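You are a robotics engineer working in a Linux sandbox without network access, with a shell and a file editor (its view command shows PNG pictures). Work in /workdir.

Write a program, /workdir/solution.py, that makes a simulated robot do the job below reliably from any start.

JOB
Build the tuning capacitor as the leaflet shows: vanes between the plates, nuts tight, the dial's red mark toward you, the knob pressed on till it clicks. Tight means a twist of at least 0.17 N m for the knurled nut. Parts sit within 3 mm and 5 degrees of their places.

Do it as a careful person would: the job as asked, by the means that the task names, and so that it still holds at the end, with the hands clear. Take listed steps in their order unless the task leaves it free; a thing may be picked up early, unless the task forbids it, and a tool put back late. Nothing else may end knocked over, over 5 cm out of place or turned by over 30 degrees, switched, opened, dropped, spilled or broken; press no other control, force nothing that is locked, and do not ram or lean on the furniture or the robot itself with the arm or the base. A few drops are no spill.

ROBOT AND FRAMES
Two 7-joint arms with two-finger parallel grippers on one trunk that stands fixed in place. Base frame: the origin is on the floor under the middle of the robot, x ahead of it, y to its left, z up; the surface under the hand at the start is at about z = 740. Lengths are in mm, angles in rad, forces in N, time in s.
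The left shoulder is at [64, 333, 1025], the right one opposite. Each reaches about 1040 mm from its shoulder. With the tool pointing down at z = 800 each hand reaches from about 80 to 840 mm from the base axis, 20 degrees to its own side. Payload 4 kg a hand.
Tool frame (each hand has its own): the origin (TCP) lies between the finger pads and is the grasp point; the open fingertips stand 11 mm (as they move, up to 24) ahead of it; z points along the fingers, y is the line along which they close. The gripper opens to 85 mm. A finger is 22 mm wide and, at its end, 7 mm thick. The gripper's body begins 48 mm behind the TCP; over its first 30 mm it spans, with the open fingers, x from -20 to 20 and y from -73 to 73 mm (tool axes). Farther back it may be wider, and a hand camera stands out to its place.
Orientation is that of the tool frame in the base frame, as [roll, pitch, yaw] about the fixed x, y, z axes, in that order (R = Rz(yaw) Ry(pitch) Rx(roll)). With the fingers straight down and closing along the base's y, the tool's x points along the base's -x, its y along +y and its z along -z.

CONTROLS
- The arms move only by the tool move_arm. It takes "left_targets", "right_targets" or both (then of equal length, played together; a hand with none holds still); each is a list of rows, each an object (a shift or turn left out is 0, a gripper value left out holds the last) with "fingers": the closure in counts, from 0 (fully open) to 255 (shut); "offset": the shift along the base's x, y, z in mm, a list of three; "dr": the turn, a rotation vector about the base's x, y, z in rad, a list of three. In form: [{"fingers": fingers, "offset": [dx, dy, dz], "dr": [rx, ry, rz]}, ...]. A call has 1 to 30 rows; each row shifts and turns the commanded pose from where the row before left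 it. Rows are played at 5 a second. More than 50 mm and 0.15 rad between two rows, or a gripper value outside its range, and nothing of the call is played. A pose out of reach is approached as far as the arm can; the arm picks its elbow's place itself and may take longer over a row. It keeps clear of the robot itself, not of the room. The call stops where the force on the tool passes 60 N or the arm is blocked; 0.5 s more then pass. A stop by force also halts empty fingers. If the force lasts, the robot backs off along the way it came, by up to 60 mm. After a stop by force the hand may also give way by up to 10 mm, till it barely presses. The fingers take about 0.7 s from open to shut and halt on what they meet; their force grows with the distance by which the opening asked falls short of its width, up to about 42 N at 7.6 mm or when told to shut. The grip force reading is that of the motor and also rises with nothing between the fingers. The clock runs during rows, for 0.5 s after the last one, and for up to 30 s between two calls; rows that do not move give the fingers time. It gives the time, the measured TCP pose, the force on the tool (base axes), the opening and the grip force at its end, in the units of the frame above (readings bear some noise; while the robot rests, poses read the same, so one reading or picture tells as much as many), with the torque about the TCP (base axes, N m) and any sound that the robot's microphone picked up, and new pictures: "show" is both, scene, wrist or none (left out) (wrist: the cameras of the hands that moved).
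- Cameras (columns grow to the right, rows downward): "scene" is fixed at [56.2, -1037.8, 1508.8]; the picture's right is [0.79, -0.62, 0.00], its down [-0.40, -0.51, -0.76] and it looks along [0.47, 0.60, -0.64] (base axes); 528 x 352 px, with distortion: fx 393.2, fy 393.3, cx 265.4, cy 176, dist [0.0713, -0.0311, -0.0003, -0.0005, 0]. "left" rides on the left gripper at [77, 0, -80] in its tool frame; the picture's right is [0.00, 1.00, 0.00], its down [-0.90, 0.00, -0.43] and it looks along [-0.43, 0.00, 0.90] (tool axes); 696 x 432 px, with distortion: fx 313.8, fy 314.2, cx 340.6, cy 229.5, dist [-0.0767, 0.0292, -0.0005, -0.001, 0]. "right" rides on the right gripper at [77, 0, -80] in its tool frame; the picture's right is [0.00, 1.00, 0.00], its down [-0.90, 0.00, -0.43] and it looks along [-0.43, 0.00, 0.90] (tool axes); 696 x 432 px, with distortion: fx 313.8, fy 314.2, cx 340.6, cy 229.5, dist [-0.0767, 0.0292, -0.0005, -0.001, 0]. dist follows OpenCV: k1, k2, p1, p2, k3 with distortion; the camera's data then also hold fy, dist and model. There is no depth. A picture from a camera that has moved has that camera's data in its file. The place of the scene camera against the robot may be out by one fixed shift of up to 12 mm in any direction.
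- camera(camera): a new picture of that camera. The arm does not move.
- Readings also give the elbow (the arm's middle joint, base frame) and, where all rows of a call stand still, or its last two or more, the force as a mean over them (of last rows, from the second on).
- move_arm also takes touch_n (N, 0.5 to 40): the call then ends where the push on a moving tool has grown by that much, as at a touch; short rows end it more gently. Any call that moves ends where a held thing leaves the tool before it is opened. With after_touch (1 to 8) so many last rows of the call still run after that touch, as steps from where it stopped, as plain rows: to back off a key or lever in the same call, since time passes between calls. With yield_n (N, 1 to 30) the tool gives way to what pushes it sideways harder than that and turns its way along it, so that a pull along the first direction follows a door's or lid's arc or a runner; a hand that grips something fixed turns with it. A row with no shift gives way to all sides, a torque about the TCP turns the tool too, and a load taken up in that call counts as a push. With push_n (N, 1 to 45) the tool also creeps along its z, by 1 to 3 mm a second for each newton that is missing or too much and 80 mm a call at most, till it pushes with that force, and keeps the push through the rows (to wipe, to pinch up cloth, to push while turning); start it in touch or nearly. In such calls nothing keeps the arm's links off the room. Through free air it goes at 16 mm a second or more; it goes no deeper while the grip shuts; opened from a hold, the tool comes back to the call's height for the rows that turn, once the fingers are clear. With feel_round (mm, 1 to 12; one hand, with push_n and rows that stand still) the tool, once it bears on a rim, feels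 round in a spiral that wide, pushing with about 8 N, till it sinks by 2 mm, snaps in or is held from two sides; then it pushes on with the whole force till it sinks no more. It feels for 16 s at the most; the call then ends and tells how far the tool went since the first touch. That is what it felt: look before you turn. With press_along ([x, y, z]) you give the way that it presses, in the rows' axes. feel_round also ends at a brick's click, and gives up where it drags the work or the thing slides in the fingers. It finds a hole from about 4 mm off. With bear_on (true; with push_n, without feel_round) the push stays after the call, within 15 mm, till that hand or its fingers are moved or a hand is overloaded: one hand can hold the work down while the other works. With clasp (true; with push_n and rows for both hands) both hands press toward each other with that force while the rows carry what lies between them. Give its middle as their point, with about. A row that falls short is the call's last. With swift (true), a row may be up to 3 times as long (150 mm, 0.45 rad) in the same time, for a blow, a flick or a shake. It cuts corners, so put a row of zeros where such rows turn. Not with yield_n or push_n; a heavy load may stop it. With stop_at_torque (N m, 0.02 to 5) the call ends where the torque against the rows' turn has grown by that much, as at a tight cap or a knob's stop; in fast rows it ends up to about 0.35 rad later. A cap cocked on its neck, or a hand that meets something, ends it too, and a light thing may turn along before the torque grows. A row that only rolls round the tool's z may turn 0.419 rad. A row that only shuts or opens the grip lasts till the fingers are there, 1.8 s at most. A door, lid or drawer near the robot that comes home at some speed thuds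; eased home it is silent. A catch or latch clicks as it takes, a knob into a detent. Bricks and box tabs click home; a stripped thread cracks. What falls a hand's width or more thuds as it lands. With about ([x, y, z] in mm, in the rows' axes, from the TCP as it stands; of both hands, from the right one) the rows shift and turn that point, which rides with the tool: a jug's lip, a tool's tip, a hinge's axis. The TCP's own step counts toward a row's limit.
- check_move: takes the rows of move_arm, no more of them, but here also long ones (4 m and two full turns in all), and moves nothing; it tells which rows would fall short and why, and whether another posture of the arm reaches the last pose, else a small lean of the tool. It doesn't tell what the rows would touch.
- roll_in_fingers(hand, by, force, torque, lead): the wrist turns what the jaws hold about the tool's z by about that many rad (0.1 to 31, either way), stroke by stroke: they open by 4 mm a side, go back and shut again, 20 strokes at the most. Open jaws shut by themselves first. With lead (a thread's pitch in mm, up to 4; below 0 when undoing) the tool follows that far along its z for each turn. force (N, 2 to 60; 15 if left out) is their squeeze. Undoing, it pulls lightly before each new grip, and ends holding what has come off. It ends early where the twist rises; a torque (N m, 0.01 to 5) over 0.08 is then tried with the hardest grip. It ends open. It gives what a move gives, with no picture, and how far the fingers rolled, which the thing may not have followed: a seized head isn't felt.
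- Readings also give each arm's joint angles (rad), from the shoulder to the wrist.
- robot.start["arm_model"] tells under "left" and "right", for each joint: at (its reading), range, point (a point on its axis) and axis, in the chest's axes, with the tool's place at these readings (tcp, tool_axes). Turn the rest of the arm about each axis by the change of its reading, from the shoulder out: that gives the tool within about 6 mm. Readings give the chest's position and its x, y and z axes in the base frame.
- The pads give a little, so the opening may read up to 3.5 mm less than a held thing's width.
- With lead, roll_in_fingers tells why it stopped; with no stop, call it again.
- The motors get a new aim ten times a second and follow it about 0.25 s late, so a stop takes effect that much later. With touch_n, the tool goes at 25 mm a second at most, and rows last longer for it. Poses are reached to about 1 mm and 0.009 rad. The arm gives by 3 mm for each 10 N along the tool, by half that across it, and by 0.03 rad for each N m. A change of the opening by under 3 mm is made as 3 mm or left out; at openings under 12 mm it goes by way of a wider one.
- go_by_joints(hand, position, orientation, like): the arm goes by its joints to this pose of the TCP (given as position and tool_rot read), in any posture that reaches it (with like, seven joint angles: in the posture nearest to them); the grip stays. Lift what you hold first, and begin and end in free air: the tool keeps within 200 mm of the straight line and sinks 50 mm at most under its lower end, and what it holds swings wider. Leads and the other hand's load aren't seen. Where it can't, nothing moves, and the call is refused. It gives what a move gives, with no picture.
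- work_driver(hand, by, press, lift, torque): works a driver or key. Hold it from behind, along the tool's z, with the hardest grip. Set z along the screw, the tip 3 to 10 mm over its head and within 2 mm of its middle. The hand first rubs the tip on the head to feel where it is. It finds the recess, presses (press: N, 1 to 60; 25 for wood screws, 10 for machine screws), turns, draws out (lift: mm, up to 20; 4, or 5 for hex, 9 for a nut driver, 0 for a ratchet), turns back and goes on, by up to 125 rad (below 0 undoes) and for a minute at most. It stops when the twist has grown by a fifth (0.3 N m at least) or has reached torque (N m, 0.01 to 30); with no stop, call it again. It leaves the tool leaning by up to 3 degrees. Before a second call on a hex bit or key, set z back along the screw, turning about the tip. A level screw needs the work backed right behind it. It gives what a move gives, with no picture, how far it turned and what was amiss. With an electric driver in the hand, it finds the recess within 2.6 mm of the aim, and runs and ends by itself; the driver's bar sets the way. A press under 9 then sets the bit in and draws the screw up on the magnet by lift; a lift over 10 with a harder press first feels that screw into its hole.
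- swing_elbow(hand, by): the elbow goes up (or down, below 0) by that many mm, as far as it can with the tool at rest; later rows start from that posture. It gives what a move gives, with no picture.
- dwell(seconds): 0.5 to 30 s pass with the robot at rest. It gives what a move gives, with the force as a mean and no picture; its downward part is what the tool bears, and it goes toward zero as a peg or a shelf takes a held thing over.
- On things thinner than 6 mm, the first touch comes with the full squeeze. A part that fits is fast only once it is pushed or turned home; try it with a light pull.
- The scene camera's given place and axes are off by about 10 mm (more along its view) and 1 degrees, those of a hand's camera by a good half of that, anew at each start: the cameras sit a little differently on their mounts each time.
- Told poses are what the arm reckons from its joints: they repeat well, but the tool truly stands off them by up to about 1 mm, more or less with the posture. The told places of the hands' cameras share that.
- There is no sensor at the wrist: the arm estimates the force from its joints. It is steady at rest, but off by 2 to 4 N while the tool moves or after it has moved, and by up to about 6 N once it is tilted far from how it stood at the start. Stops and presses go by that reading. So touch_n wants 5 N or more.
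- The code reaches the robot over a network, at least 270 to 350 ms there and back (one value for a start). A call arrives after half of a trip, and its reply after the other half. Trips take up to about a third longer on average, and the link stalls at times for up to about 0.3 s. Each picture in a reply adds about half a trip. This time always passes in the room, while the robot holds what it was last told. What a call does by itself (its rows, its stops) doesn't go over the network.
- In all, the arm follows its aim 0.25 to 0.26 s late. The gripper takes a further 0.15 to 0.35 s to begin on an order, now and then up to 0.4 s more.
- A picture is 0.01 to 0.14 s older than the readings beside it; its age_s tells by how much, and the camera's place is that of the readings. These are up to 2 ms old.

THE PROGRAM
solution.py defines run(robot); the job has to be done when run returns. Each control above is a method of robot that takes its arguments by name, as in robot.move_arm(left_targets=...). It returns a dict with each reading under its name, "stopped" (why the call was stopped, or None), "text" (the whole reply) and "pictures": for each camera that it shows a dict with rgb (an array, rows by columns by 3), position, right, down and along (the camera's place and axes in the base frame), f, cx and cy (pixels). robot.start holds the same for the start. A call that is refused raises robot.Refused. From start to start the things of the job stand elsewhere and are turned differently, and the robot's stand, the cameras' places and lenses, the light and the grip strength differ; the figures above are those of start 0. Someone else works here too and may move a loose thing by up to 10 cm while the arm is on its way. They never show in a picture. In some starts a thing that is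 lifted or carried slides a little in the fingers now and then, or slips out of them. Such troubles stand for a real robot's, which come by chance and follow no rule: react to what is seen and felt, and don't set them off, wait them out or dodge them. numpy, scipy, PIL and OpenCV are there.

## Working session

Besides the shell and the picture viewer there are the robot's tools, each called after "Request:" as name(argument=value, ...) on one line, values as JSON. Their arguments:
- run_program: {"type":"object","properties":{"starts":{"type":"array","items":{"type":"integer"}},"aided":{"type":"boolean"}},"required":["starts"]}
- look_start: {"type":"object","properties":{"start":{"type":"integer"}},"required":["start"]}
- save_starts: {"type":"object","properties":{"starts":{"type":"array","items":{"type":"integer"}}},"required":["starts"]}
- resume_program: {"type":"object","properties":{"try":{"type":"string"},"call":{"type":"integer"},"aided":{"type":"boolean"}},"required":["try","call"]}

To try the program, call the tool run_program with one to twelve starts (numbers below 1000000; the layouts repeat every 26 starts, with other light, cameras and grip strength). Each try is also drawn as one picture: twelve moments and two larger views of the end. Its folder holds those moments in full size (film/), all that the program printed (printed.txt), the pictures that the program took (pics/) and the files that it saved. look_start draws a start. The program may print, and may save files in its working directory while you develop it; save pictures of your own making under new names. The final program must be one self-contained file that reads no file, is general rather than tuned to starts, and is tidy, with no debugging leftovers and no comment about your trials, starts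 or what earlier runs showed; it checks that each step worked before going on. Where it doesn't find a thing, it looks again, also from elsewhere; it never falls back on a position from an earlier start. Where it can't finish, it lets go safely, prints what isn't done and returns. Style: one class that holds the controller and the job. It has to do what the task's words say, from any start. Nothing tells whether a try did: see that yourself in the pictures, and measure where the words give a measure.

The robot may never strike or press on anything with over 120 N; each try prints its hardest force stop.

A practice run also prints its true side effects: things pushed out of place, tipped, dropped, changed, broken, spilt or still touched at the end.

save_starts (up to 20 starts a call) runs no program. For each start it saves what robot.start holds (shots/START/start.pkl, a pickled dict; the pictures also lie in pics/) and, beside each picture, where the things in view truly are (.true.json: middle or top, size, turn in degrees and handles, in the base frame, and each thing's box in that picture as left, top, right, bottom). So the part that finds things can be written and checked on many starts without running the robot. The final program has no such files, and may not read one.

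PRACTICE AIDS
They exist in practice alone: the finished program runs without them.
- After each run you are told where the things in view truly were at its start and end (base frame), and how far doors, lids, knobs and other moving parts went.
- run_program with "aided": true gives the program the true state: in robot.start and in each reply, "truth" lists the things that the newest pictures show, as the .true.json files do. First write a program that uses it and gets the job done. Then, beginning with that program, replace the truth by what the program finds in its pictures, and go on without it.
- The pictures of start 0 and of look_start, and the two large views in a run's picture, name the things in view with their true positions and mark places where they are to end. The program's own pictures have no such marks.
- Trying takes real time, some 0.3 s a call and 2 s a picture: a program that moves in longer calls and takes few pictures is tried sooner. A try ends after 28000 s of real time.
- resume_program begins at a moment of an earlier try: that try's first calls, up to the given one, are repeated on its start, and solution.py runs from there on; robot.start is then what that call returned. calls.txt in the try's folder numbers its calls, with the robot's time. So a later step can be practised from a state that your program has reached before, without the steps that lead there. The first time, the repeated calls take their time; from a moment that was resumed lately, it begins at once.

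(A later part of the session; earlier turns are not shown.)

Request:
run_program(starts=[1,8,10,12,13,15,17,19])

```text
start 1: the program ran to its end; ended at 1595 s after 548 calls; force stops 0; side effects: fb relay1 tipped; fb relay1 was pushed out of place; picture: runs/023_start1/film.png
truly, at the start (base frame, mm): stator plate middle [365.0, -428.0, 745.0], turned -121.0 degrees; rotor vane middle [476.0, -631.0, 745.0], turned -99.0 degrees; stator plate middle [445.0, -341.0, 745.0], turned -91.0 degrees; rotor vane middle [444.0, -707.0, 745.0], turned -96.0 degrees; stator plate middle [505.0, -402.0, 745.0], turned -94.0 degrees; rotor vane middle [535.0, -632.0, 745.0], turned -85.0 degrees; stator plate middle [538.0, -274.0, 745.0], turned 105.0 degrees; rotor vane middle [536.0, -713.0, 745.0], turned -71.0 degrees; stator plate middle [582.0, -393.0, 745.0], turned -120.0 degrees; rotor vane middle [655.0, -511.0, 745.0], turned -58.0 degrees; stator plate middle [707.0, -281.0, 745.0], turned -73.0 degrees; ceramic bridge middle [397.0, -587.0, 746.0], turned 89.0 degrees; tuning dial middle [676.0, -696.0, 745.0], turned 6.0 degrees; knurled nut middle [400.0, -788.0, 748.0], turned -21.0 degrees; knurled nut middle [503.0, -838.0, 748.0], turned 115.0 degrees; tuning knob middle [566.0, -781.0, 749.0], turned 100.0 degrees
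truly, at the end (base frame, mm): stator plate middle [543.0, -520.0, 778.0], turned -90.0 degrees; rotor vane middle [534.0, -520.0, 790.0], turned -90.0 degrees; stator plate middle [543.0, -520.0, 787.0], turned -90.0 degrees; stator plate middle [543.0, -520.0, 760.0], turned -90.0 degrees; rotor vane middle [534.0, -520.0, 772.0], turned -90.0 degrees; stator plate middle [543.0, -520.0, 796.0], turned -90.0 degrees; rotor vane middle [534.0, -520.0, 799.0], turned -90.0 degrees; stator plate middle [543.0, -520.0, 769.0], turned -90.0 degrees; rotor vane middle [534.0, -520.0, 781.0], turned -90.0 degrees; stator plate middle [543.0, -520.0, 805.0], turned -90.0 degrees; ceramic bridge middle [534.0, -520.0, 815.0], turned -90.0 degrees; tuning dial middle [525.0, -520.0, 825.0], turned -88.0 degrees; knurled nut middle [543.0, -557.0, 829.0], turned 89.0 degrees; knurled nut middle [543.0, -483.0, 829.0], turned 124.0 degrees; tuning knob middle [525.0, -520.0, 840.0], turned -43.0 degrees; tuning capacitor leaflet middle [830.0, -574.0, 873.0], turned -85.0 degrees
DONE 548

start 8: the program ran to its end; ended at 1799 s after 616 calls; force stops 0; side effects: none; picture: runs/023_start8/film.png
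truly, at the start (base frame, mm): stator plate middle [516.0, -389.0, 745.0], turned -79.0 degrees; rotor vane middle [495.0, -607.0, 745.0], turned -105.0 degrees; stator plate middle [495.0, -271.0, 745.0], turned -84.0 degrees; rotor vane middle [456.0, -734.0, 745.0], turned -117.0 degrees; stator plate middle [603.0, -398.0, 745.0], turned -91.0 degrees; rotor vane middle [578.0, -624.0, 745.0], turned -78.0 degrees; stator plate middle [569.0, -266.0, 745.0], turned -86.0 degrees; rotor vane middle [543.0, -733.0, 745.0], turned -64.0 degrees; stator plate middle [694.0, -438.0, 745.0], turned -68.0 degrees; rotor vane middle [690.0, -545.0, 745.0], turned -81.0 degrees; stator plate middle [711.0, -272.0, 745.0], turned 77.0 degrees; ceramic bridge middle [458.0, -509.0, 746.0], turned -115.0 degrees; tuning dial middle [678.0, -693.0, 745.0], turned 135.0 degrees; knurled nut middle [509.0, -817.0, 748.0], turned 65.0 degrees; knurled nut middle [704.0, -799.0, 748.0], turned 102.0 degrees; tuning knob middle [606.0, -747.0, 749.0], turned 104.0 degrees
truly, at the end (base frame, mm): stator plate middle [593.0, -520.0, 778.0], turned -90.0 degrees; rotor vane middle [584.0, -520.0, 790.0], turned -90.0 degrees; stator plate middle [593.0, -520.0, 796.0], turned -90.0 degrees; stator plate middle [593.0, -520.0, 760.0], turned -90.0 degrees; rotor vane middle [584.0, -520.0, 772.0], turned -90.0 degrees; stator plate middle [593.0, -520.0, 787.0], turned -90.0 degrees; rotor vane middle [584.0, -520.0, 799.0], turned -90.0 degrees; stator plate middle [593.0, -519.0, 769.0], turned -90.0 degrees; rotor vane middle [584.0, -520.0, 781.0], turned -90.0 degrees; stator plate middle [593.0, -520.0, 805.0], turned -90.0 degrees; ceramic bridge middle [584.0, -520.0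, 815.0], turned -90.0 degrees; tuning dial middle [576.0, -520.0, 825.0], turned -90.0 degrees; knurled nut middle [593.0, -557.0, 829.0], turned 177.0 degrees; knurled nut middle [593.0, -483.0, 829.0], turned -88.0 degrees; tuning knob middle [575.0, -520.0, 840.0], turned 122.0 degrees; tuning capacitor leaflet middle [864.0, -645.0, 873.0], turned -83.0 degrees
DONE 616

start 10: the program ran to its end; ended at 2197 s after 794 calls; force stops 0; side effects: none; picture: runs/023_start10/film.png
truly, at the start (base frame, mm): stator plate middle [524.0, -351.0, 745.0], turned -89.0 degrees; rotor vane middle [448.0, -548.0, 745.0], turned -74.0 degrees; stator plate middle [521.0, -239.0, 745.0], turned -95.0 degrees; rotor vane middle [521.0, -706.0, 745.0], turned -93.0 degrees; stator plate middle [586.0, -342.0, 745.0], turned -85.0 degrees; rotor vane middle [576.0, -591.0, 745.0], turned -54.0 degrees; stator plate middle [596.0, -205.0, 745.0], turned -78.0 degrees; rotor vane middle [600.0, -682.0, 745.0], turned 23.0 degrees; stator plate middle [679.0, -369.0, 745.0], turned -93.0 degrees; rotor vane middle [655.0, -585.0, 745.0], turned -85.0 degrees; stator plate middle [703.0, -241.0, 745.0], turned -61.0 degrees; ceramic bridge middle [449.0, -426.0, 746.0], turned -104.0 degrees; tuning dial middle [677.0, -653.0, 745.0], turned -90.0 degrees; knurled nut middle [424.0, -705.0, 748.0], turned 62.0 degrees; knurled nut middle [566.0, -769.0, 748.0], turned -58.0 degrees; tuning knob middle [677.0, -752.0, 749.0], turned 87.0 degrees
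truly, at the end (base frame, mm): stator plate middle [593.0, -470.0, 760.0], turned -90.0 degrees; rotor vane middle [584.0, -470.0, 790.0], turned -91.0 degrees; stator plate middle [593.0, -469.0, 778.0], turned -90.0 degrees; stator plate middle [593.0, -469.0, 805.0], turned -90.0 degrees; rotor vane middle [584.0, -470.0, 772.0], turned -90.0 degrees; stator plate middle [593.0, -470.0, 796.0], turned -91.0 degrees; rotor vane middle [584.0, -470.0, 799.0], turned -91.0 degrees; stator plate middle [593.0, -470.0, 769.0], turned -90.0 degrees; rotor vane middle [584.0, -470.0, 781.0], turned -91.0 degrees; stator plate middle [593.0, -470.0, 787.0], turned -91.0 degrees; ceramic bridge middle [584.0, -470.0, 815.0], turned -90.0 degrees; tuning dial middle [576.0, -470.0, 825.0], turned -90.0 degrees; knurled nut middle [593.0, -433.0, 829.0], turned 122.0 degrees; knurled nut middle [593.0, -507.0, 829.0], turned 43.0 degrees; tuning knob middle [575.0, -470.0, 840.0], turned 157.0 degrees; tuning capacitor leaflet middle [828.0, -544.0, 873.0], turned -88.0 degrees
DONE 794

start 12: the program ran to its end; ended at 897 s after 427 calls; force stops 0; side effects: none; picture: runs/023_start12/film.png
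truly, at the start (base frame, mm): stator plate middle [416.0, -373.0, 745.0], turned -87.0 degrees; rotor vane middle [445.0, -574.0, 745.0], turned -116.0 degrees; stator plate middle [429.0, -249.0, 745.0], turned -116.0 degrees; rotor vane middle [463.0, -653.0, 745.0], turned -104.0 degrees; stator plate middle [512.0, -316.0, 745.0], turned -107.0 degrees; rotor vane middle [436.0, -475.0, 745.0], turned -59.0 degrees; stator plate middle [547.0, -200.0, 745.0], turned 80.0 degrees; rotor vane middle [542.0, -607.0, 745.0], turned -105.0 degrees; stator plate middle [654.0, -362.0, 745.0], turned -32.0 degrees; rotor vane middle [664.0, -570.0, 745.0], turned -124.0 degrees; stator plate middle [671.0, -228.0, 745.0], turned -109.0 degrees; ceramic bridge middle [325.0, -485.0, 746.0], turned 115.0 degrees; tuning dial middle [575.0, -698.0, 745.0], turned -42.0 degrees; knurled nut middle [545.0, -792.0, 748.0], turned 103.0 degrees; knurled nut middle [393.0, -691.0, 748.0], turned 120.0 degrees; tuning knob middle [673.0, -643.0, 749.0], turned 165.0 degrees
truly, at the end (base frame, mm): stator plate middle [543.0, -470.0, 761.0], turned -90.0 degrees; rotor vane middle [534.0, -470.0, 781.0], turned -90.0 degrees; stator plate middle [543.0, -470.0, 788.0], turned -90.0 degrees; rotor vane middle [534.0, -469.0, 808.0], turned -90.0 degrees; stator plate middle [543.0, -470.0, 770.0], turned -90.0 degrees; rotor vane middle [534.0, -470.0, 772.0], turned -90.0 degrees; stator plate middle [543.0, -470.0, 797.0], turned -90.0 degrees; rotor vane middle [534.0, -469.0, 790.0], turned -90.0 degrees; stator plate middle [543.0, -469.0, 779.0], turned -90.0 degrees; rotor vane middle [534.0, -469.0, 799.0], turned -90.0 degrees; stator plate middle [544.0,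 -468.0, 838.0], turned 91.0 degrees; ceramic bridge middle [325.0, -485.0, 746.0], turned 115.0 degrees; tuning dial middle [575.0, -698.0, 745.0], turned -42.0 degrees; knurled nut middle [545.0, -792.0, 748.0], turned 103.0 degrees; knurled nut middle [393.0, -691.0, 748.0], turned 120.0 degrees; tuning knob middle [673.0, -643.0, 749.0], turned 165.0 degrees
FAILED step 10 call 427 RuntimeError('the plate is not home')

start 13: the program ran to its end; ended at 1890 s after 635 calls; force stops 0; side effects: none; picture: runs/023_start13/film.png
truly, at the start (base frame, mm): stator plate middle [482.0, -332.0, 745.0], turned -102.0 degrees; rotor vane middle [449.0, -580.0, 745.0], turned -107.0 degrees; stator plate middle [405.0, -274.0, 745.0], turned -69.0 degrees; rotor vane middle [530.0, -621.0, 745.0], turned -83.0 degrees; stator plate middle [568.0, -343.0, 745.0], turned -83.0 degrees; rotor vane middle [591.0, -577.0, 745.0], turned -80.0 degrees; stator plate middle [527.0, -190.0, 745.0], turned -80.0 degrees; rotor vane middle [594.0, -652.0, 745.0], turned -98.0 degrees; stator plate middle [669.0, -366.0, 745.0], turned -91.0 degrees; rotor vane middle [666.0, -582.0, 745.0], turned -96.0 degrees; stator plate middle [663.0, -236.0, 745.0], turned -57.0 degrees; ceramic bridge middle [458.0, -477.0, 746.0], turned -102.0 degrees; tuning dial middle [684.0, -683.0, 745.0], turned 0.0 degrees; knurled nut middle [468.0, -681.0, 748.0], turned 79.0 degrees; knurled nut middle [525.0, -740.0, 748.0], turned 127.0 degrees; tuning knob middle [601.0, -739.0, 749.0], turned 67.0 degrees
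truly, at the end (base frame, mm): stator plate middle [593.0, -469.0, 778.0], turned -90.0 degrees; stator plate middle [593.0, -470.0, 796.0], turned -90.0 degrees; rotor vane middle [584.0, -470.0, 790.0], turned -90.0 degrees; stator plate middle [593.0, -470.0, 760.0], turned -90.0 degrees; rotor vane middle [584.0, -470.0, 772.0], turned -90.0 degrees; stator plate middle [593.0, -470.0, 805.0], turned -90.0 degrees; stator plate middle [593.0, -469.0, 769.0], turned -90.0 degrees; rotor vane middle [584.0, -470.0, 781.0], turned -90.0 degrees; stator plate middle [593.0, -470.0, 787.0], turned -89.0 degrees; ceramic bridge middle [584.0, -470.0, 815.0], turned -90.0 degrees; tuning dial middle [575.0, -470.0, 825.0], turned -91.0 degrees; knurled nut middle [593.0, -507.0, 829.0], turned -179.0 degrees; knurled nut middle [593.0, -433.0, 829.0], turned -130.0 degrees; tuning knob middle [575.0, -470.0, 840.0], turned 117.0 degrees; white resistor plug middle [509.0, 12.0, 765.0], turned -90.0 degrees; tuning capacitor leaflet middle [863.0, -435.0, 873.0], turned -81.0 degrees
DONE 635

start 15: the program ran to its end; ended at 1943 s after 654 calls; force stops 0; side effects: fb can4 tipped; fb can4 was pushed out of place; picture: runs/023_start15/film.png
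truly, at the start (base frame, mm): stator plate middle [424.0, -339.0, 745.0], turned -92.0 degrees; rotor vane middle [425.0, -551.0, 745.0], turned -85.0 degrees; stator plate middle [460.0, -186.0, 745.0], turned -104.0 degrees; rotor vane middle [465.0, -625.0, 745.0], turned -82.0 degrees; stator plate middle [499.0, -339.0, 745.0], turned -91.0 degrees; rotor vane middle [552.0, -583.0, 745.0], turned -85.0 degrees; stator plate middle [523.0, -195.0, 745.0], turned -93.0 degrees; rotor vane middle [527.0, -687.0, 745.0], turned -101.0 degrees; stator plate middle [599.0, -321.0, 745.0], turned -152.0 degrees; rotor vane middle [666.0, -588.0, 745.0], turned -98.0 degrees; stator plate middle [699.0, -238.0, 745.0], turned 15.0 degrees; ceramic bridge middle [636.0, -473.0, 746.0], turned -85.0 degrees; tuning dial middle [665.0, -693.0, 745.0], turned -3.0 degrees; knurled nut middle [473.0, -760.0, 748.0], turned -155.0 degrees; knurled nut middle [401.0, -650.0, 748.0], turned 83.0 degrees; tuning knob middle [560.0, -759.0, 749.0], turned 123.0 degrees
truly, at the end (base frame, mm): stator plate middle [543.0, -470.0, 769.0], turned -90.0 degrees; rotor vane middle [534.0, -470.0, 781.0], turned -90.0 degrees; stator plate middle [543.0, -469.0, 805.0], turned -90.0 degrees; rotor vane middle [534.0, -470.0, 790.0], turned -90.0 degrees; stator plate middle [543.0, -470.0, 760.0], turned -90.0 degrees; rotor vane middle [534.0, -470.0, 772.0], turned -90.0 degrees; stator plate middle [543.0, -470.0, 787.0], turned -90.0 degrees; stator plate middle [543.0, -470.0, 778.0], turned -90.0 degrees; rotor vane middle [534.0, -470.0, 799.0], turned -90.0 degrees; stator plate middle [543.0, -470.0, 796.0], turned -90.0 degrees; ceramic bridge middle [534.0, -470.0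, 815.0], turned -90.0 degrees; tuning dial middle [525.0, -470.0, 825.0], turned -88.0 degrees; knurled nut middle [543.0, -433.0, 829.0], turned 30.0 degrees; knurled nut middle [543.0, -507.0, 829.0], turned 169.0 degrees; tuning knob middle [525.0, -470.0, 840.0], turned 107.0 degrees; tuning capacitor leaflet middle [829.0, -524.0, 873.0], turned -89.0 degrees
DONE 654

start 17: the program ran to its end; ended at 1452 s after 647 calls; force stops 0; side effects: none; picture: runs/023_start17/film.png
truly, at the start (base frame, mm): stator plate middle [420.0, -347.0, 745.0], turned 141.0 degrees; rotor vane middle [394.0, -461.0, 745.0], turned -71.0 degrees; stator plate middle [434.0, -234.0, 745.0], turned -65.0 degrees; rotor vane middle [483.0, -635.0, 745.0], turned -91.0 degrees; stator plate middle [551.0, -336.0, 745.0], turned -100.0 degrees; rotor vane middle [434.0, -540.0, 745.0], turned -61.0 degrees; stator plate middle [523.0, -189.0, 745.0], turned -94.0 degrees; rotor vane middle [543.0, -644.0, 745.0], turned -82.0 degrees; stator plate middle [645.0, -332.0, 745.0], turned -104.0 degrees; rotor vane middle [607.0, -601.0, 745.0], turned -86.0 degrees; stator plate middle [642.0, -216.0, 745.0], turned -75.0 degrees; ceramic bridge middle [635.0, -493.0, 746.0], turned 60.0 degrees; tuning dial middle [635.0, -688.0, 745.0], turned -13.0 degrees; knurled nut middle [377.0, -663.0, 748.0], turned -1.0 degrees; knurled nut middle [426.0, -705.0, 748.0], turned 89.0 degrees; tuning knob middle [487.0, -748.0, 749.0], turned 86.0 degrees
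truly, at the end (base frame, mm): stator plate middle [543.0, -470.0, 770.0], turned -90.0 degrees; rotor vane middle [534.0, -470.0, 781.0], turned -90.0 degrees; stator plate middle [543.0, -470.0, 788.0], turned -89.0 degrees; rotor vane middle [534.0, -470.0, 799.0], turned -90.0 degrees; stator plate middle [543.0, -470.0, 761.0], turned -89.0 degrees; rotor vane middle [534.0, -470.0, 772.0], turned -90.0 degrees; stator plate middle [665.0, -412.0, 745.0], turned 90.0 degrees; rotor vane middle [534.0, -470.0, 808.0], turned -90.0 degrees; stator plate middle [543.0, -470.0, 779.0], turned -90.0 degrees; rotor vane middle [534.0, -470.0, 790.0], turned -90.0 degrees; stator plate middle [543.0, -470.0, 797.0], turned -90.0 degrees; ceramic bridge middle [673.0, -535.0, 746.0], turned 60.0 degrees; tuning dial middle [635.0, -688.0, 745.0], turned -13.0 degrees; knurled nut middle [377.0, -663.0, 748.0], turned -1.0 degrees; knurled nut middle [426.0, -705.0, 748.0], turned 89.0 degrees; tuning knob middle [487.0, -748.0, 749.0], turned 86.0 degrees
FAILED step 10 call 647 RuntimeError('the plate could not be fitted')

start 19: the program ran to its end; ended at 1821 s after 614 calls; force stops 0; side effects: none; picture: runs/023_start19/film.png
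truly, at the start (base frame, mm): stator plate middle [525.0, -335.0, 745.0], turned -78.0 degrees; rotor vane middle [486.0, -547.0, 745.0], turned -83.0 degrees; stator plate middle [403.0, -335.0, 745.0], turned -98.0 degrees; rotor vane middle [529.0, -648.0, 745.0], turned -111.0 degrees; stator plate middle [593.0, -329.0, 745.0], turned -88.0 degrees; rotor vane middle [690.0, -492.0, 745.0], turned -48.0 degrees; stator plate middle [488.0, -186.0, 745.0], turned -89.0 degrees; rotor vane middle [593.0, -660.0, 745.0], turned -94.0 degrees; stator plate middle [689.0, -381.0, 745.0], turned 34.0 degrees; rotor vane middle [666.0, -595.0, 745.0], turned -70.0 degrees; stator plate middle [584.0, -197.0, 745.0], turned -83.0 degrees; ceramic bridge middle [425.0, -449.0, 746.0], turned -140.0 degrees; tuning dial middle [669.0, -675.0, 745.0], turned 19.0 degrees; knurled nut middle [439.0, -656.0, 748.0], turned 92.0 degrees; knurled nut middle [571.0, -793.0, 748.0], turned 79.0 degrees; tuning knob middle [636.0, -751.0, 749.0], turned -124.0 degrees
truly, at the end (base frame, mm): stator plate middle [593.0, -470.0, 778.0], turned -90.0 degrees; rotor vane middle [583.0, -470.0, 781.0], turned -89.0 degrees; stator plate middle [593.0, -470.0, 787.0], turned -90.0 degrees; rotor vane middle [584.0, -470.0, 799.0], turned -91.0 degrees; stator plate middle [593.0, -470.0, 760.0], turned -90.0 degrees; rotor vane middle [584.0, -470.0, 772.0], turned -90.0 degrees; stator plate middle [593.0, -470.0, 805.0], turned -90.0 degrees; rotor vane middle [584.0, -470.0, 808.0], turned -90.0 degrees; stator plate middle [593.0, -470.0, 769.0], turned -90.0 degrees; rotor vane middle [584.0, -470.0, 790.0], turned -90.0 degrees; stator plate middle [593.0, -470.0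, 796.0], turned -90.0 degrees; ceramic bridge middle [584.0, -470.0, 815.0], turned -90.0 degrees; tuning dial middle [575.0, -470.0, 825.0], turned -89.0 degrees; knurled nut middle [593.0, -507.0, 829.0], turned -176.0 degrees; knurled nut middle [593.0, -433.0, 829.0], turned -159.0 degrees; tuning knob middle [575.0, -470.0, 840.0], turned 145.0 degrees
DONE 614
```

```bash
cd /workdir; python3 lg.py runs/023_start{1,12,17} 2>&1 | head -5; python3 lg.py 023_start1 023_start12 | cut -c1-170
```

```text
===== runs/023_start1
Traceback (most recent call last):
  File "/workdir/lg.py", line 5, in <module>
    for l in open(f'runs/{d}/log.txt'):
             ~~~~^^^^^^^^^^^^^^^^^^^^^
===== 023_start1
 8 plate [222 t408] tipping place 11.5 [494.8 -369.9 739.3 0 0 -109.8]
 8 plate [239 t478] FLIPPED vane
 9 vane [247 t498] survey 4 () 7 ()
 10 plate [296 t593] tipping place 16 [404.8 -579.9 739.3 0 0 69.3]
 10 plate [313 t632] FLIPPED bridge
 11 bridge [322 t658] survey 4 () 5 ()
 11 bridge [324 t669] tip over bridge 2 [391.8 -617.3 739.5 0 0 160.9] -inf
 11 bridge [326 t675] tip over bridge 2 [391.9 -617.1 739.5 0 0 160.8] -inf
 11 bridge [331 t685] tipping place 19.2 [374.8 -639.9 739.3 0 0 -119.2]
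 11 bridge [333 t697] set down bridge [374.8 -639.9 739.3 0 0 -119.2] [0.1 0 -0.5 -0.1 0 0]
 11 bridge [337 t703] tip over bridge 2 [374.1 -639.8 739.3 0 0 -119.2] 20.2
 11 bridge [346 t728] tipped [1 0.2 -0.2 0.2 0 0.2] (0.5 1.4 0.9 1.8 0 0.7 -2.1) (412.9 -105 1068.2)
 11 bridge [351 t742] approach bridge [384.8 -620.6 739.3 0 0 -119.2] None None 43.2 0 5
 12 nut [386 t806] aligned [0.9 0.1 0.3 0 0 0]
 12 nut [415 t1077] FLIPPED nut
 13 nut [423 t1101] survey 4 () 3 ((nut 1 1.5 [503.5 -846.8 739.3 0 0 -43.4]))
 13 nut [425 t1112] tip over nut 1 [504.1 -847.3 739.5 0 0 -41.1] -inf
 13 nut [430 t1124] tipping place 13.9 [404.8 -759.9 739.3 0 0 -126]
 13 nut [432 t1133] set down nut [404.8 -759.9 739.3 0 0 -126] [0 -0.2 -0.5 0 0 -0.2]
 13 nut [436 t1144] tip over nut 1 [405.9 -758.9 739.4 0 0 -126.8] 12.8
 13 nut [445 t1170] tipped [0.1 0.2 0.6 0 0 0] (0 1.2 0.9 1.5 -0.1 0.7 -1.6) (459 -317 1157.1)
 13 nut [450 t1184] approach nut [405.9 -758.9 739.3 0 0 -126.8] [409.4 -757.8 751.3 -49.8 79.6 49.8] 1.4 50 0 3
 13 nut [450 t1184] tip over nut 1 [414.1 -748.1 739.3 0 0 64.1] -26.4
 13 nut [452 t1193] approach nut [409.4 -757.8 751.3 -49.8 79.6 49.8] [413.6 -748.5 739.3 0 0 64.1] 1.8 50 0 3
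 13 nut [467 t1224]    > stopped in row 6: TOUCH () F (-1.6 1.6 1.0) w 24.1 at [542.9 -483 112.3]
 13 nut [467 t1224] lowered [18.1 36.9 85.4 0 0 0.3]
 14 dial [514 t1511] FLIPPED knob
 15 knob [522 t1537] survey 4 () 1 ()
 15 knob [531 t1567] in hand knob 0.6 [0.4 -0.7 0 0 0 0]
 15 knob [534 t1571] in hand knob 0.6 [0 0 0 -0.1 -0.1 -0]
 15 knob [538 t1577] in hand knob 0.5 [0 0 0 0 0 0]
 15 knob [545 t1590]    >  (heard: snap) F (-9.2 3.5 25.8) w 0 at [524.8 -520.1 133.4]
 15 knob [545 t1590] pressed 26 133.4 (-9.2 3.5 25.8)
===== 023_start12
 2 plate [70 t144] approach plate [510.4 -321.2 739.7 0 0 -16.5] [512.1 -316.3 739.6 0 0 -16.4] 1.9 31 0 14
 9 vane [243 t449] tipping place 16.1 [465.2 -319.3 739.9 0 0 -103]
 9 vane [260 t504] FLIPPED plate
 10 plate [268 t526] survey 4 () 6 ((plate 2 1.8 [473.2 -277.4 739.8 0 0 -11.4]))
 10 plate [270 t535] tip over plate 2 [474.2 -279.7 739.5 0 0 -11.4] -inf
 10 plate [275 t545] tipping place 15.3 [465.2 -319.3 739.9 0 0 -103]
 10 plate [277 t557] set down plate [465.2 -319.3 739.9 0 0 -103] [0 -0.2 0 -0.1 0 0.1]
 10 plate [281 t568] tip over plate 2 [465.1 -319.3 739.7 0 0 -103.1] 15.2
 10 plate [289 t588] tipped [-0.9 -0.1 0.1 0.1 0.1 -0] (-1.3 1.4 -0.9 1.9 0.1 0.6 1.9) (131.1 -741.9 1075.0)
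 10 plate [294 t603] approach plate [460.1 -340.7 739.9 0 0 -103.1] [461.1 -333 739.5 0 0 -106.2] 1.6 50 0 6
 10 plate [301 t618] in hand plate 0.6 [-0.3 -0.4 -0.9 -1.7 2.4 -0.1]
 10 plate [307 t627]    > stopped in row 6: TOUCH () F (-0.3 -1 1.5) w 36 at [542.6 -496.9 115.3]
 10 plate [307 t627] lowered [18.1 -0.3 89.6 -0.1 0 -0]
 10 plate [309 t634]    > stopped in row 4: TOUCH () F (0 -1.3 1.0) w 36 at [542.6 -496.7 115.4]
 10 plate [309 t634] lowered [18.2 -0.1 89.7 -0.1 0 -0]
 10 plate [311 t642]    > stopped in row 4: TOUCH () F (0.4 -1.8 1.2) w 36 at [542.5 -497 115.2]
 10 plate [311 t642] lowered [18.1 -0.4 89.5 -0.1 0 -0]
 10 plate [313 t649]    > stopped in row 5: TOUCH () F (0.1 -1 1.4) w 36 at [542.5 -497.3 114.8]
 10 plate [313 t649] lowered [18.1 -0.7 89.2 0 0 -0.1]
 10 plate [316 t652] in hand plate 0.6 [-0.1 0.3 4.1 7.4 -0.5 0.5]
 10 plate [318 t655] aligned [-0.9 0.3 -2 0 0.3 -0.1]
 10 plate [319 t658]    > stopped in row 8: TOUCH () F (0.2 -1.5 1.2) w 36 at [543.1 -495 114.1]
 10 plate [319 t658] lowered [18.5 -1 89.3 0.2 0 0]
 10 plate [321 t665] lowered [18.2 -1.7 85.3 0 0.1 -0]
 10 plate [323 t672] lowered [18.1 -2 83.8 0 0.1 -0]
 10 plate [324 t673] in hand plate 0.1 [0 -0.3 0 1.3 -0.8 0.2]
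 10 plate [325 t675] PUT BACK plate
 10 plate [328 t684] set down plate [665.2 -529.3 739.9 0 0 0] [0.1 0.2 -2 0 -0.1 0.1]
 10 plate [345 t716]    > stopped in row 6: TOUCH () F (0.2 0 0.7) w 36 at [543.4 -442.6 114.6]
 10 plate [345 t716] lowered [18.5 -0.8 90.3 0 0 0]
 10 plate [347 t724] lowered [18.4 0.2 85.8 0 0.3 0.1]
 10 plate [349 t731] lowered [18.2 0.3 84.3 0 0.2 0.1]
 10 plate [350 t732] in hand plate 0.3 [0 -1.2 -0.2 -2 1.7 -0.5]
 10 plate [353 t736] in hand plate 0.2 [0.7 -0.7 0 -0.9 -1.9 0.7]
 10 plate [353 t736] PUT BACK plate
 10 plate [356 t745] set down plate [665.2 -409.3 739.9 0 0 -0] [0 -0.6 -1 0.1 0.1 0]
 10 plate [370 t767] in hand plate 0.6 [-0.1 -0.4 0.3 0.3 0.9 0.1]
 10 plate [373 t772]    > stopped in row 6: TOUCH () F (0.3 -0.6 1.1) w 36 at [543.1 -442.8 114.9]
 10 plate [373 t772] lowered [18.6 -0.7 90.4 -0.1 -0.1 0]
 10 plate [375 t780] lowered [18.5 0.3 85.3 0.1 0.2 0]
 10 plate [377 t786] lowered [17.9 0.3 84.3 0.1 0.2 -0]
 10 plate [378 t788] in hand plate 0.2 [0.3 -1.1 0.1 -2 -0.2 -0.1]
 10 plate [381 t792] in hand plate 0.2 [0.3 -0.3 0 -2.2 -1.7 0.1]
 10 plate [381 t792] PUT BACK plate
 10 plate [384 t801] set down plate [665.2 -529.3 739.9 0 0 -0.6] [-0.3 0.1 -1.2 0.1 -0.1 -0.1]
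 10 plate [401 t829]    > stopped in row 7: TOUCH () F (1.3 -0.9 1.4) w 36 at [544.3 -443 115]
 10 plate [401 t829] lowered [18.3 -0.4 90.3 0 0 -0]
 10 plate [403 t836]    > stopped in row 5: TOUCH () F (1 -0.8 1.2) w 36 at [544.2 -442.4 114.1]
 10 plate [403 t836] lowered [18.2 0.1 89.4 0 0 -0]
 10 plate [405 t844]    > stopped in row 4: TOUCH () F (1 -0.6 1.3) w 36 at [544.2 -442.4 114]
 10 plate [405 t844] lowered [18.2 0.1 89.3 0 0 -0]
 10 plate [407 t852]    > stopped in row 5: TOUCH () F (0.5 0 -0.4) w 36 at [544.1 -441.5 111.5]
 10 plate [407 t852] lowered [18.1 1 86.8 -0.2 0.1 0]
 10 plate [410 t855] in hand plate 0.3 [0.7 -1.4 2.6 -4.8 1.7 0.7]
 10 plate [413 t860]    > stopped in row 7: TOUCH () F (1.7 -0.2 2.1) w 36 at [543.7 -442 111.2]
 10 plate [413 t860] lowered [17.6 0.6 86.4 0 0.1 -0]
 10 plate [415 t867] lowered [18.2 0.9 85.4 0 0.2 0]
 10 plate [417 t874] lowered [18.2 1 84.2 0 0.1 0]
 10 plate [418 t875] in hand plate 0.3 [0.9 -1.5 0.6 -2.7 0.6 -0.7]
 10 plate [420 t878]    > stopped in row 5: TOUCH () F (3 -1.1 -4.4) w 35.5 at [544 -442.6 102.3]
 10 plate [420 t878] lowered [17.9 0 77.5 0 0.1 -0.1]
 10 plate [422 t886]    > stopped in row 4: TOUCH () F (0.5 -1 1.6) w 35.5 at [544 -442.6 102.2]
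 10 plate [422 t886] lowered [17.9 0 77.4 0 0.1 -0]
 10 plate [424 t893]    > stopped in row 3: TOUCH () F (0 -1.4 2.7) w 35.5 at [544 -442.7 101.9]
 10 plate [424 t893] lowered [18 0 77 0.2 0.1 0]
 10 plate [427 t897] seated plate 0.2 [-0.2 0 0.9 0 -0.3 -0]
 10 plate [427 t897] FAILED Traceback (most recent call last):
 10 plate RuntimeError: the plate is not home
 10 plate 
```

```bash
cd /workdir && wc -l src/*.py && cat src/00_head.py src/05_init.py src/10_geom.py
```

```text
   67 src/00_head.py
   24 src/05_init.py
   99 src/10_geom.py
  164 src/20_vision.py
  157 src/30_detect.py
  108 src/40_move.py
   98 src/50_survey.py
  223 src/60_pick.py
  127 src/70_fit.py
   35 src/80_job.py
 1102 total
"""Builds the tuning capacitor on its jig with the right arm and its hand camera.

Lengths are in mm, angles in rad, poses are 4x4 matrices.  A part's frame has its origin on its
underside and, once the part is fitted, the axes of the jig: x away from the robot, z up.
"""
from types import SimpleNamespace

import cv2
import numpy as np
from scipy.spatial import cKDTree
from scipy.spatial.transform import Rotation

# A shape is a stack of layers (bottom, top, solids, cut-outs).  Each solid or cut-out is a
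# rounded box (x, y, half length, half width, corner radius), so (x, y, 0, 0, r) is a disc.
SHAPES = {
    "plate": [(0, 8, [(0, 37, 0, 0, 5.5), (0, -37, 0, 0, 5.5)], [(0, 37, 0, 0, 3), (0, -37, 0, 0, 3)]),
              (8, 9, [(0, 0, 18, 45, 0)], [(-18, 0, 0, 0, 12), (0, 37, 0, 0, 3), (0, -37, 0, 0, 3)])],
    "vane": [(0, 1.2, [(0, 0, 0, 0, 27)], [(-20, 0, 20, 40, 0)]),
             (0, 8.5, [(0, 0, 0, 0, 8.8)], [(0, 0, 3.7, 3.7, 0)])],
    "bridge": [(0, 6, [(0, 37, 0, 0, 6), (0, -37, 0, 0, 6)], [(0, 37, 0, 0, 3), (0, -37, 0, 0, 3)]),
               (6, 11, [(1, 0, 11, 46, 0), (-18, 0, 11, 12, 0)],
                [(-18, 0, 0, 0, 5.5), (0, 37, 0, 0, 3), (0, -37, 0, 0, 3)])],
    "nut": [(0, 6, [(0, 0, 0, 0, 7)], [(0, 0, 0, 0, 2.6)]), (6, 15.4, [(0, 0, 0, 0, 11.75)], [(0, 0, 0, 0, 2.6)])],
    "dial": [(0, 1.6, [(0, 0, 0, 0, 21.9)], []),
             (1.6, 8.6, [(0, 0, 0, 0, 8.85)], [(0, 0, 3.65, 3.65, 0)])],
    "knob": [(0, 2, [(0, 0, 0, 0, 15.5)], []), (2, 17.7, [(0, 0, 0, 0, 13.7)], []),
             (17.7, 18.5, [(0, 0, 0, 0, 11.4)], [])],
    "jig": [(0, 10, [(7, 0, 39.8, 53.8, 1)], []), (10, 15.7, [(12, 0, 24.8, 45.8, 1)], []),
            (15.7, 28, [(0, 0, 0, 0, 7.8)], []),
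            (15.7, 91, [(18, 37, 0, 0, 2.4), (18, -37, 0, 0, 2.4)], []),
            (28, 90, [(0, 0, 3.4, 3.4, 0)], []), (90, 103, [(0, 0, 0, 0, 3.05)], [])],
}
# Flat templates for the first search: height, half size, gap to the bench round it, turns in degrees.
TEMPLATES = {"plate": (9, 58, 1.5, range(0, 360, 8)), "vane": (2, 36, 1.5, range(0, 360, 8)),
             "bridge": (11, 58, 1.5, range(0, 360, 8)), "nut": (16, 26, 3, [0]), "dial": (2, 30, 1.5, [0]),
             "knob": (9, 30, 5, [0]), "jig": (12, 80, 5, range(-40, 41, 5))}
COUNTS = {"plate": 6, "vane": 5, "bridge": 1, "nut": 2, "dial": 1, "knob": 1}
ROUND = ("nut", "knob")
# Where the fingers take a part: x, y, the fingertips' height, and the part's width there.
GRIPS = {"plate": (0, 26, 2, 36), "vane": (0, 0, 2.4, 18), "bridge": (-8.5, 0, 2, 41),
         "nut": (0, 0, 3, 24), "dial": (0, 0, 2.8, 18), "knob": (0, 0, 3.2, 28)}
# The same for a part that has fallen over.
UPSET_GRIPS = {"plate": (0, 37, 2.7, 14), "vane": (0, 0, 2.5, 54), "bridge": (0, 37, 6.5, 13),
               "nut": (0, 0, 2.2, 24), "dial": (0, 0, 2.5, 44), "knob": (0, 0, 2.5, 28)}
# To tip such a part over, the hand takes it leaning one way and lets it go leaning the other.
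# How far past the grip the fingertips' low corner then stands, and the two leans.
TIPPING = {"plate": (3, 0.77, 1.08), "vane": (3.5, 0.77, 1.2), "bridge": (1, 0.77, 1.2),
           "nut": (4.5, 0.72, 0.78), "dial": (3.5, 0.77, 1.2), "knob": (7, 0.72, 0.78)}
# The height of a part's underside in the jig's frame when it first meets a post or the shaft.
ENTRY = {"plate": 91, "vane": 103, "bridge": 97, "nut": 91, "dial": 103, "knob": 103}
# The same height to which it is then lowered, and that under which it is safely on.
THREADED = {"plate": (82.5, 85), "vane": (82.5, 85), "bridge": (82.5, 85),
            "nut": (84, 88), "dial": (82.5, 85), "knob": (92, 95)}
# The leaflet's steps: each part with its seat in the jig's frame.
STEPS = ([("vane", (0, 0, 23.5 + 4.5 * layer)) if layer % 2 else ("plate", (18, 0, 16 + 4.5 * layer))
          for layer in range(11)]
         + [("bridge", (18, 0, 70)), ("nut", (18, -37, 81)), ("nut", (18, 37, 81)),
            ("dial", (0, 0, 81)), ("knob", (0, 0, 90.5))])
# The gripper's body, its camera, the box opposite and the wrist, as (low corner, high corner) in the tool frame.
BODY = [((-40, -40, -300), (40, 40, -85)), ((40, -24, -130), (100, 24, -74)),
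        ((-55, -20, -130), (-28, 20, -74)), ((-75, -75, -420), (75, 75, -220))]
DOWN = np.diag([-1.0, 1.0, -1.0, 1.0])  # the tool pointing down with its camera toward the robot
SHOULDER = (60, -333, 0)                # from the chest
WRIST, REACH = 309, 728                 # from the TCP back to the wrist; from the shoulder out to it
CRUISE = 152                            # the TCP's height over the bench that clears the jig


class Builder:
    """The controller and the job."""

    def __init__(self, robot):
        self.robot = robot
        self.read(robot.start)
        self.aim = self.tool.copy()
        self.shoulder = np.add(robot.start["chest position"], SHOULDER)
        self.told_mount = np.linalg.inv(self.tool) @ self.camera_pose(robot.start["pictures"]["right"])
        self.mount = self.told_mount.copy()
        self.outlines = {kind: [self.outline(solids, cuts) for _, _, solids, cuts in layers]
                         for kind, layers in SHAPES.items()}
        self.bench = 740.0
        self.jig = None
        self.carried = None
        self.loose = []
        self.fitted = []
        self.upset = set()
        self.surveyed = False
        self.clutter = np.empty((0, 3))

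    def note(self, *words):
        pass

    # ------------------------------------------------------------------ geometry

    @staticmethod
    def pose(position=(0, 0, 0), turn=(0, 0, 0)):
        """The pose with this position and this rotation vector."""
        matrix = np.eye(4)
        matrix[:3, :3] = cv2.Rodrigues(np.array(turn, float))[0]
        matrix[:3, 3] = position
        return matrix

    @staticmethod
    def apply(pose, points):
        return np.asarray(points, float) @ pose[:3, :3].T + pose[:3, 3]

    @staticmethod
    def heading(pose):
        return np.arctan2(-pose[0, 1], pose[1, 1])

    @staticmethod
    def distance(solids, cuts, points):
        """Signed distance of points from a layer's outline, negative within the material."""
        def nearest(boxes):
            best = np.full(points.shape[:-1], np.inf)
            for x, y, half_x, half_y, radius in boxes:
                dx, dy = abs(points[..., 0] - x) - half_x, abs(points[..., 1] - y) - half_y
                outside = np.hypot(np.maximum(dx, 0), np.maximum(dy, 0))
                best = np.minimum(best, outside + np.minimum(np.maximum(dx, dy), 0) - radius)
            return best
        return np.maximum(nearest(solids), -nearest(cuts))

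    def outline(self, solids, cuts):
        """Evenly spaced points round a layer, their outward normals, and which belong to cut-outs."""
        rows = []
        for sign, boxes in ((1, solids), (-1, cuts)):
            for x, y, half_x, half_y, radius in boxes:
                if half_x == 0:
                    angles = np.linspace(0, 2 * np.pi, max(20, int(4 * radius)), endpoint=False)
                    rows += [(x + radius * np.cos(a), y + radius * np.sin(a),
                              sign * np.cos(a), sign * np.sin(a), sign < 0) for a in angles]
                    continue
                for side in (-1, 1):
                    for t in np.linspace(1.2 - half_y, half_y - 1.2, max(5, int(half_y))):
                        rows.append((x + side * (half_x + radius), y + t, sign * side, 0, sign < 0))
                    for t in np.linspace(1.2 - half_x, half_x - 1.2, max(5, int(half_x))):
                        rows.append((x + t, y + side * (half_y + radius), 0, sign * side, sign < 0))
        rows = np.array(rows, float)
        points, normals = rows[:, :2], rows[:, 2:4]
        keep = ((self.distance(solids, cuts, points + 0.6 * normals) > 0.5)
                & (self.distance(solids, cuts, points - 0.6 * normals) < -0.5))
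        return points[keep], normals[keep], rows[keep, 4] > 0

    def surface(self, kind, pose):
        """Points all over the tops and undersides of a shape's layers."""
        square, points = self.grid((0, 0), 60, 0, 3.0).reshape(-1, 3)[:, :2], []
        for (bottom, top, solids, cuts), (rim, _, _) in zip(SHAPES[kind], self.outlines[kind]):
            flat = np.vstack([rim, square[self.distance(solids, cuts, square) < 0]])
            points += [np.column_stack([flat, np.full(len(flat), level)]) for level in (bottom, top)]
        return self.apply(pose, np.vstack(points))

    @staticmethod
    def quarters(pose):
        """0 for a part that is upright, 1 for one on its side, 2 for one upside down."""
        return int(pose[2, 2] < 0.5) + int(pose[2, 2] < -0.5)

    def rest(self, kind, quarters):
        """The pose of a part, overturned by so many quarter turns, against the place on which it lies."""
        if quarters == 1:
            return self.pose((-np.mean(SHAPES[kind][1][:2]), 0, GRIPS[kind][3] / 2), (0, np.pi / 2, 0))
        return self.pose((0, 0, SHAPES[kind][-1][1]), (np.pi, 0, 0)) if quarters else np.eye(4)

    def place(self, kind, pose):
        """The place on which a part lies.  It slopes if the part leans on something."""
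        return pose @ np.linalg.inv(self.rest(kind, self.quarters(pose)))

    def level(self, pose):
        """The level place on the bench under a pose."""
        return self.pose((*pose[:2, 3], self.bench), (0, 0, self.heading(pose)))

    @staticmethod
    def tip_length(opening):
        """How far the fingertips stand ahead of the TCP at this opening."""
        return float(np.interp(opening, (0, 18, 35, 52, 70, 85), (24.2, 24.2, 23.2, 20.9, 16.6, 11)))

    def gripper_boxes(self, opening):
        """The fingers, their links and the palm as boxes (low corner, high corner) in the tool frame."""
        tip, half = self.tip_length(opening), opening / 2
        finger = [(11, half, half + 7, 0, 6), (11, half, half + 13, 6, 37), (14, half, half + 30, 37, 50),
                  (18, half - 4, min(half + 39, 73), 50, 66), (20, 0, min(half + 54, 73), 66, 100)]
        boxes = []
        for half_x, inner, outer, low, high in finger:
            boxes.append(((-half_x, inner, tip - high), (half_x, outer, tip - low)))
            boxes.append(((-half_x, -outer, tip - high), (half_x, -inner, tip - low)))
        return np.array(boxes, float)

    def lowest(self, tool, opening):
        """The height of the hand's lowest corner."""
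        corners = np.vstack([self.gripper_boxes(opening), BODY]) * tool[2, :3]
        return tool[2, 3] + corners.min(1).sum(1).min()
```

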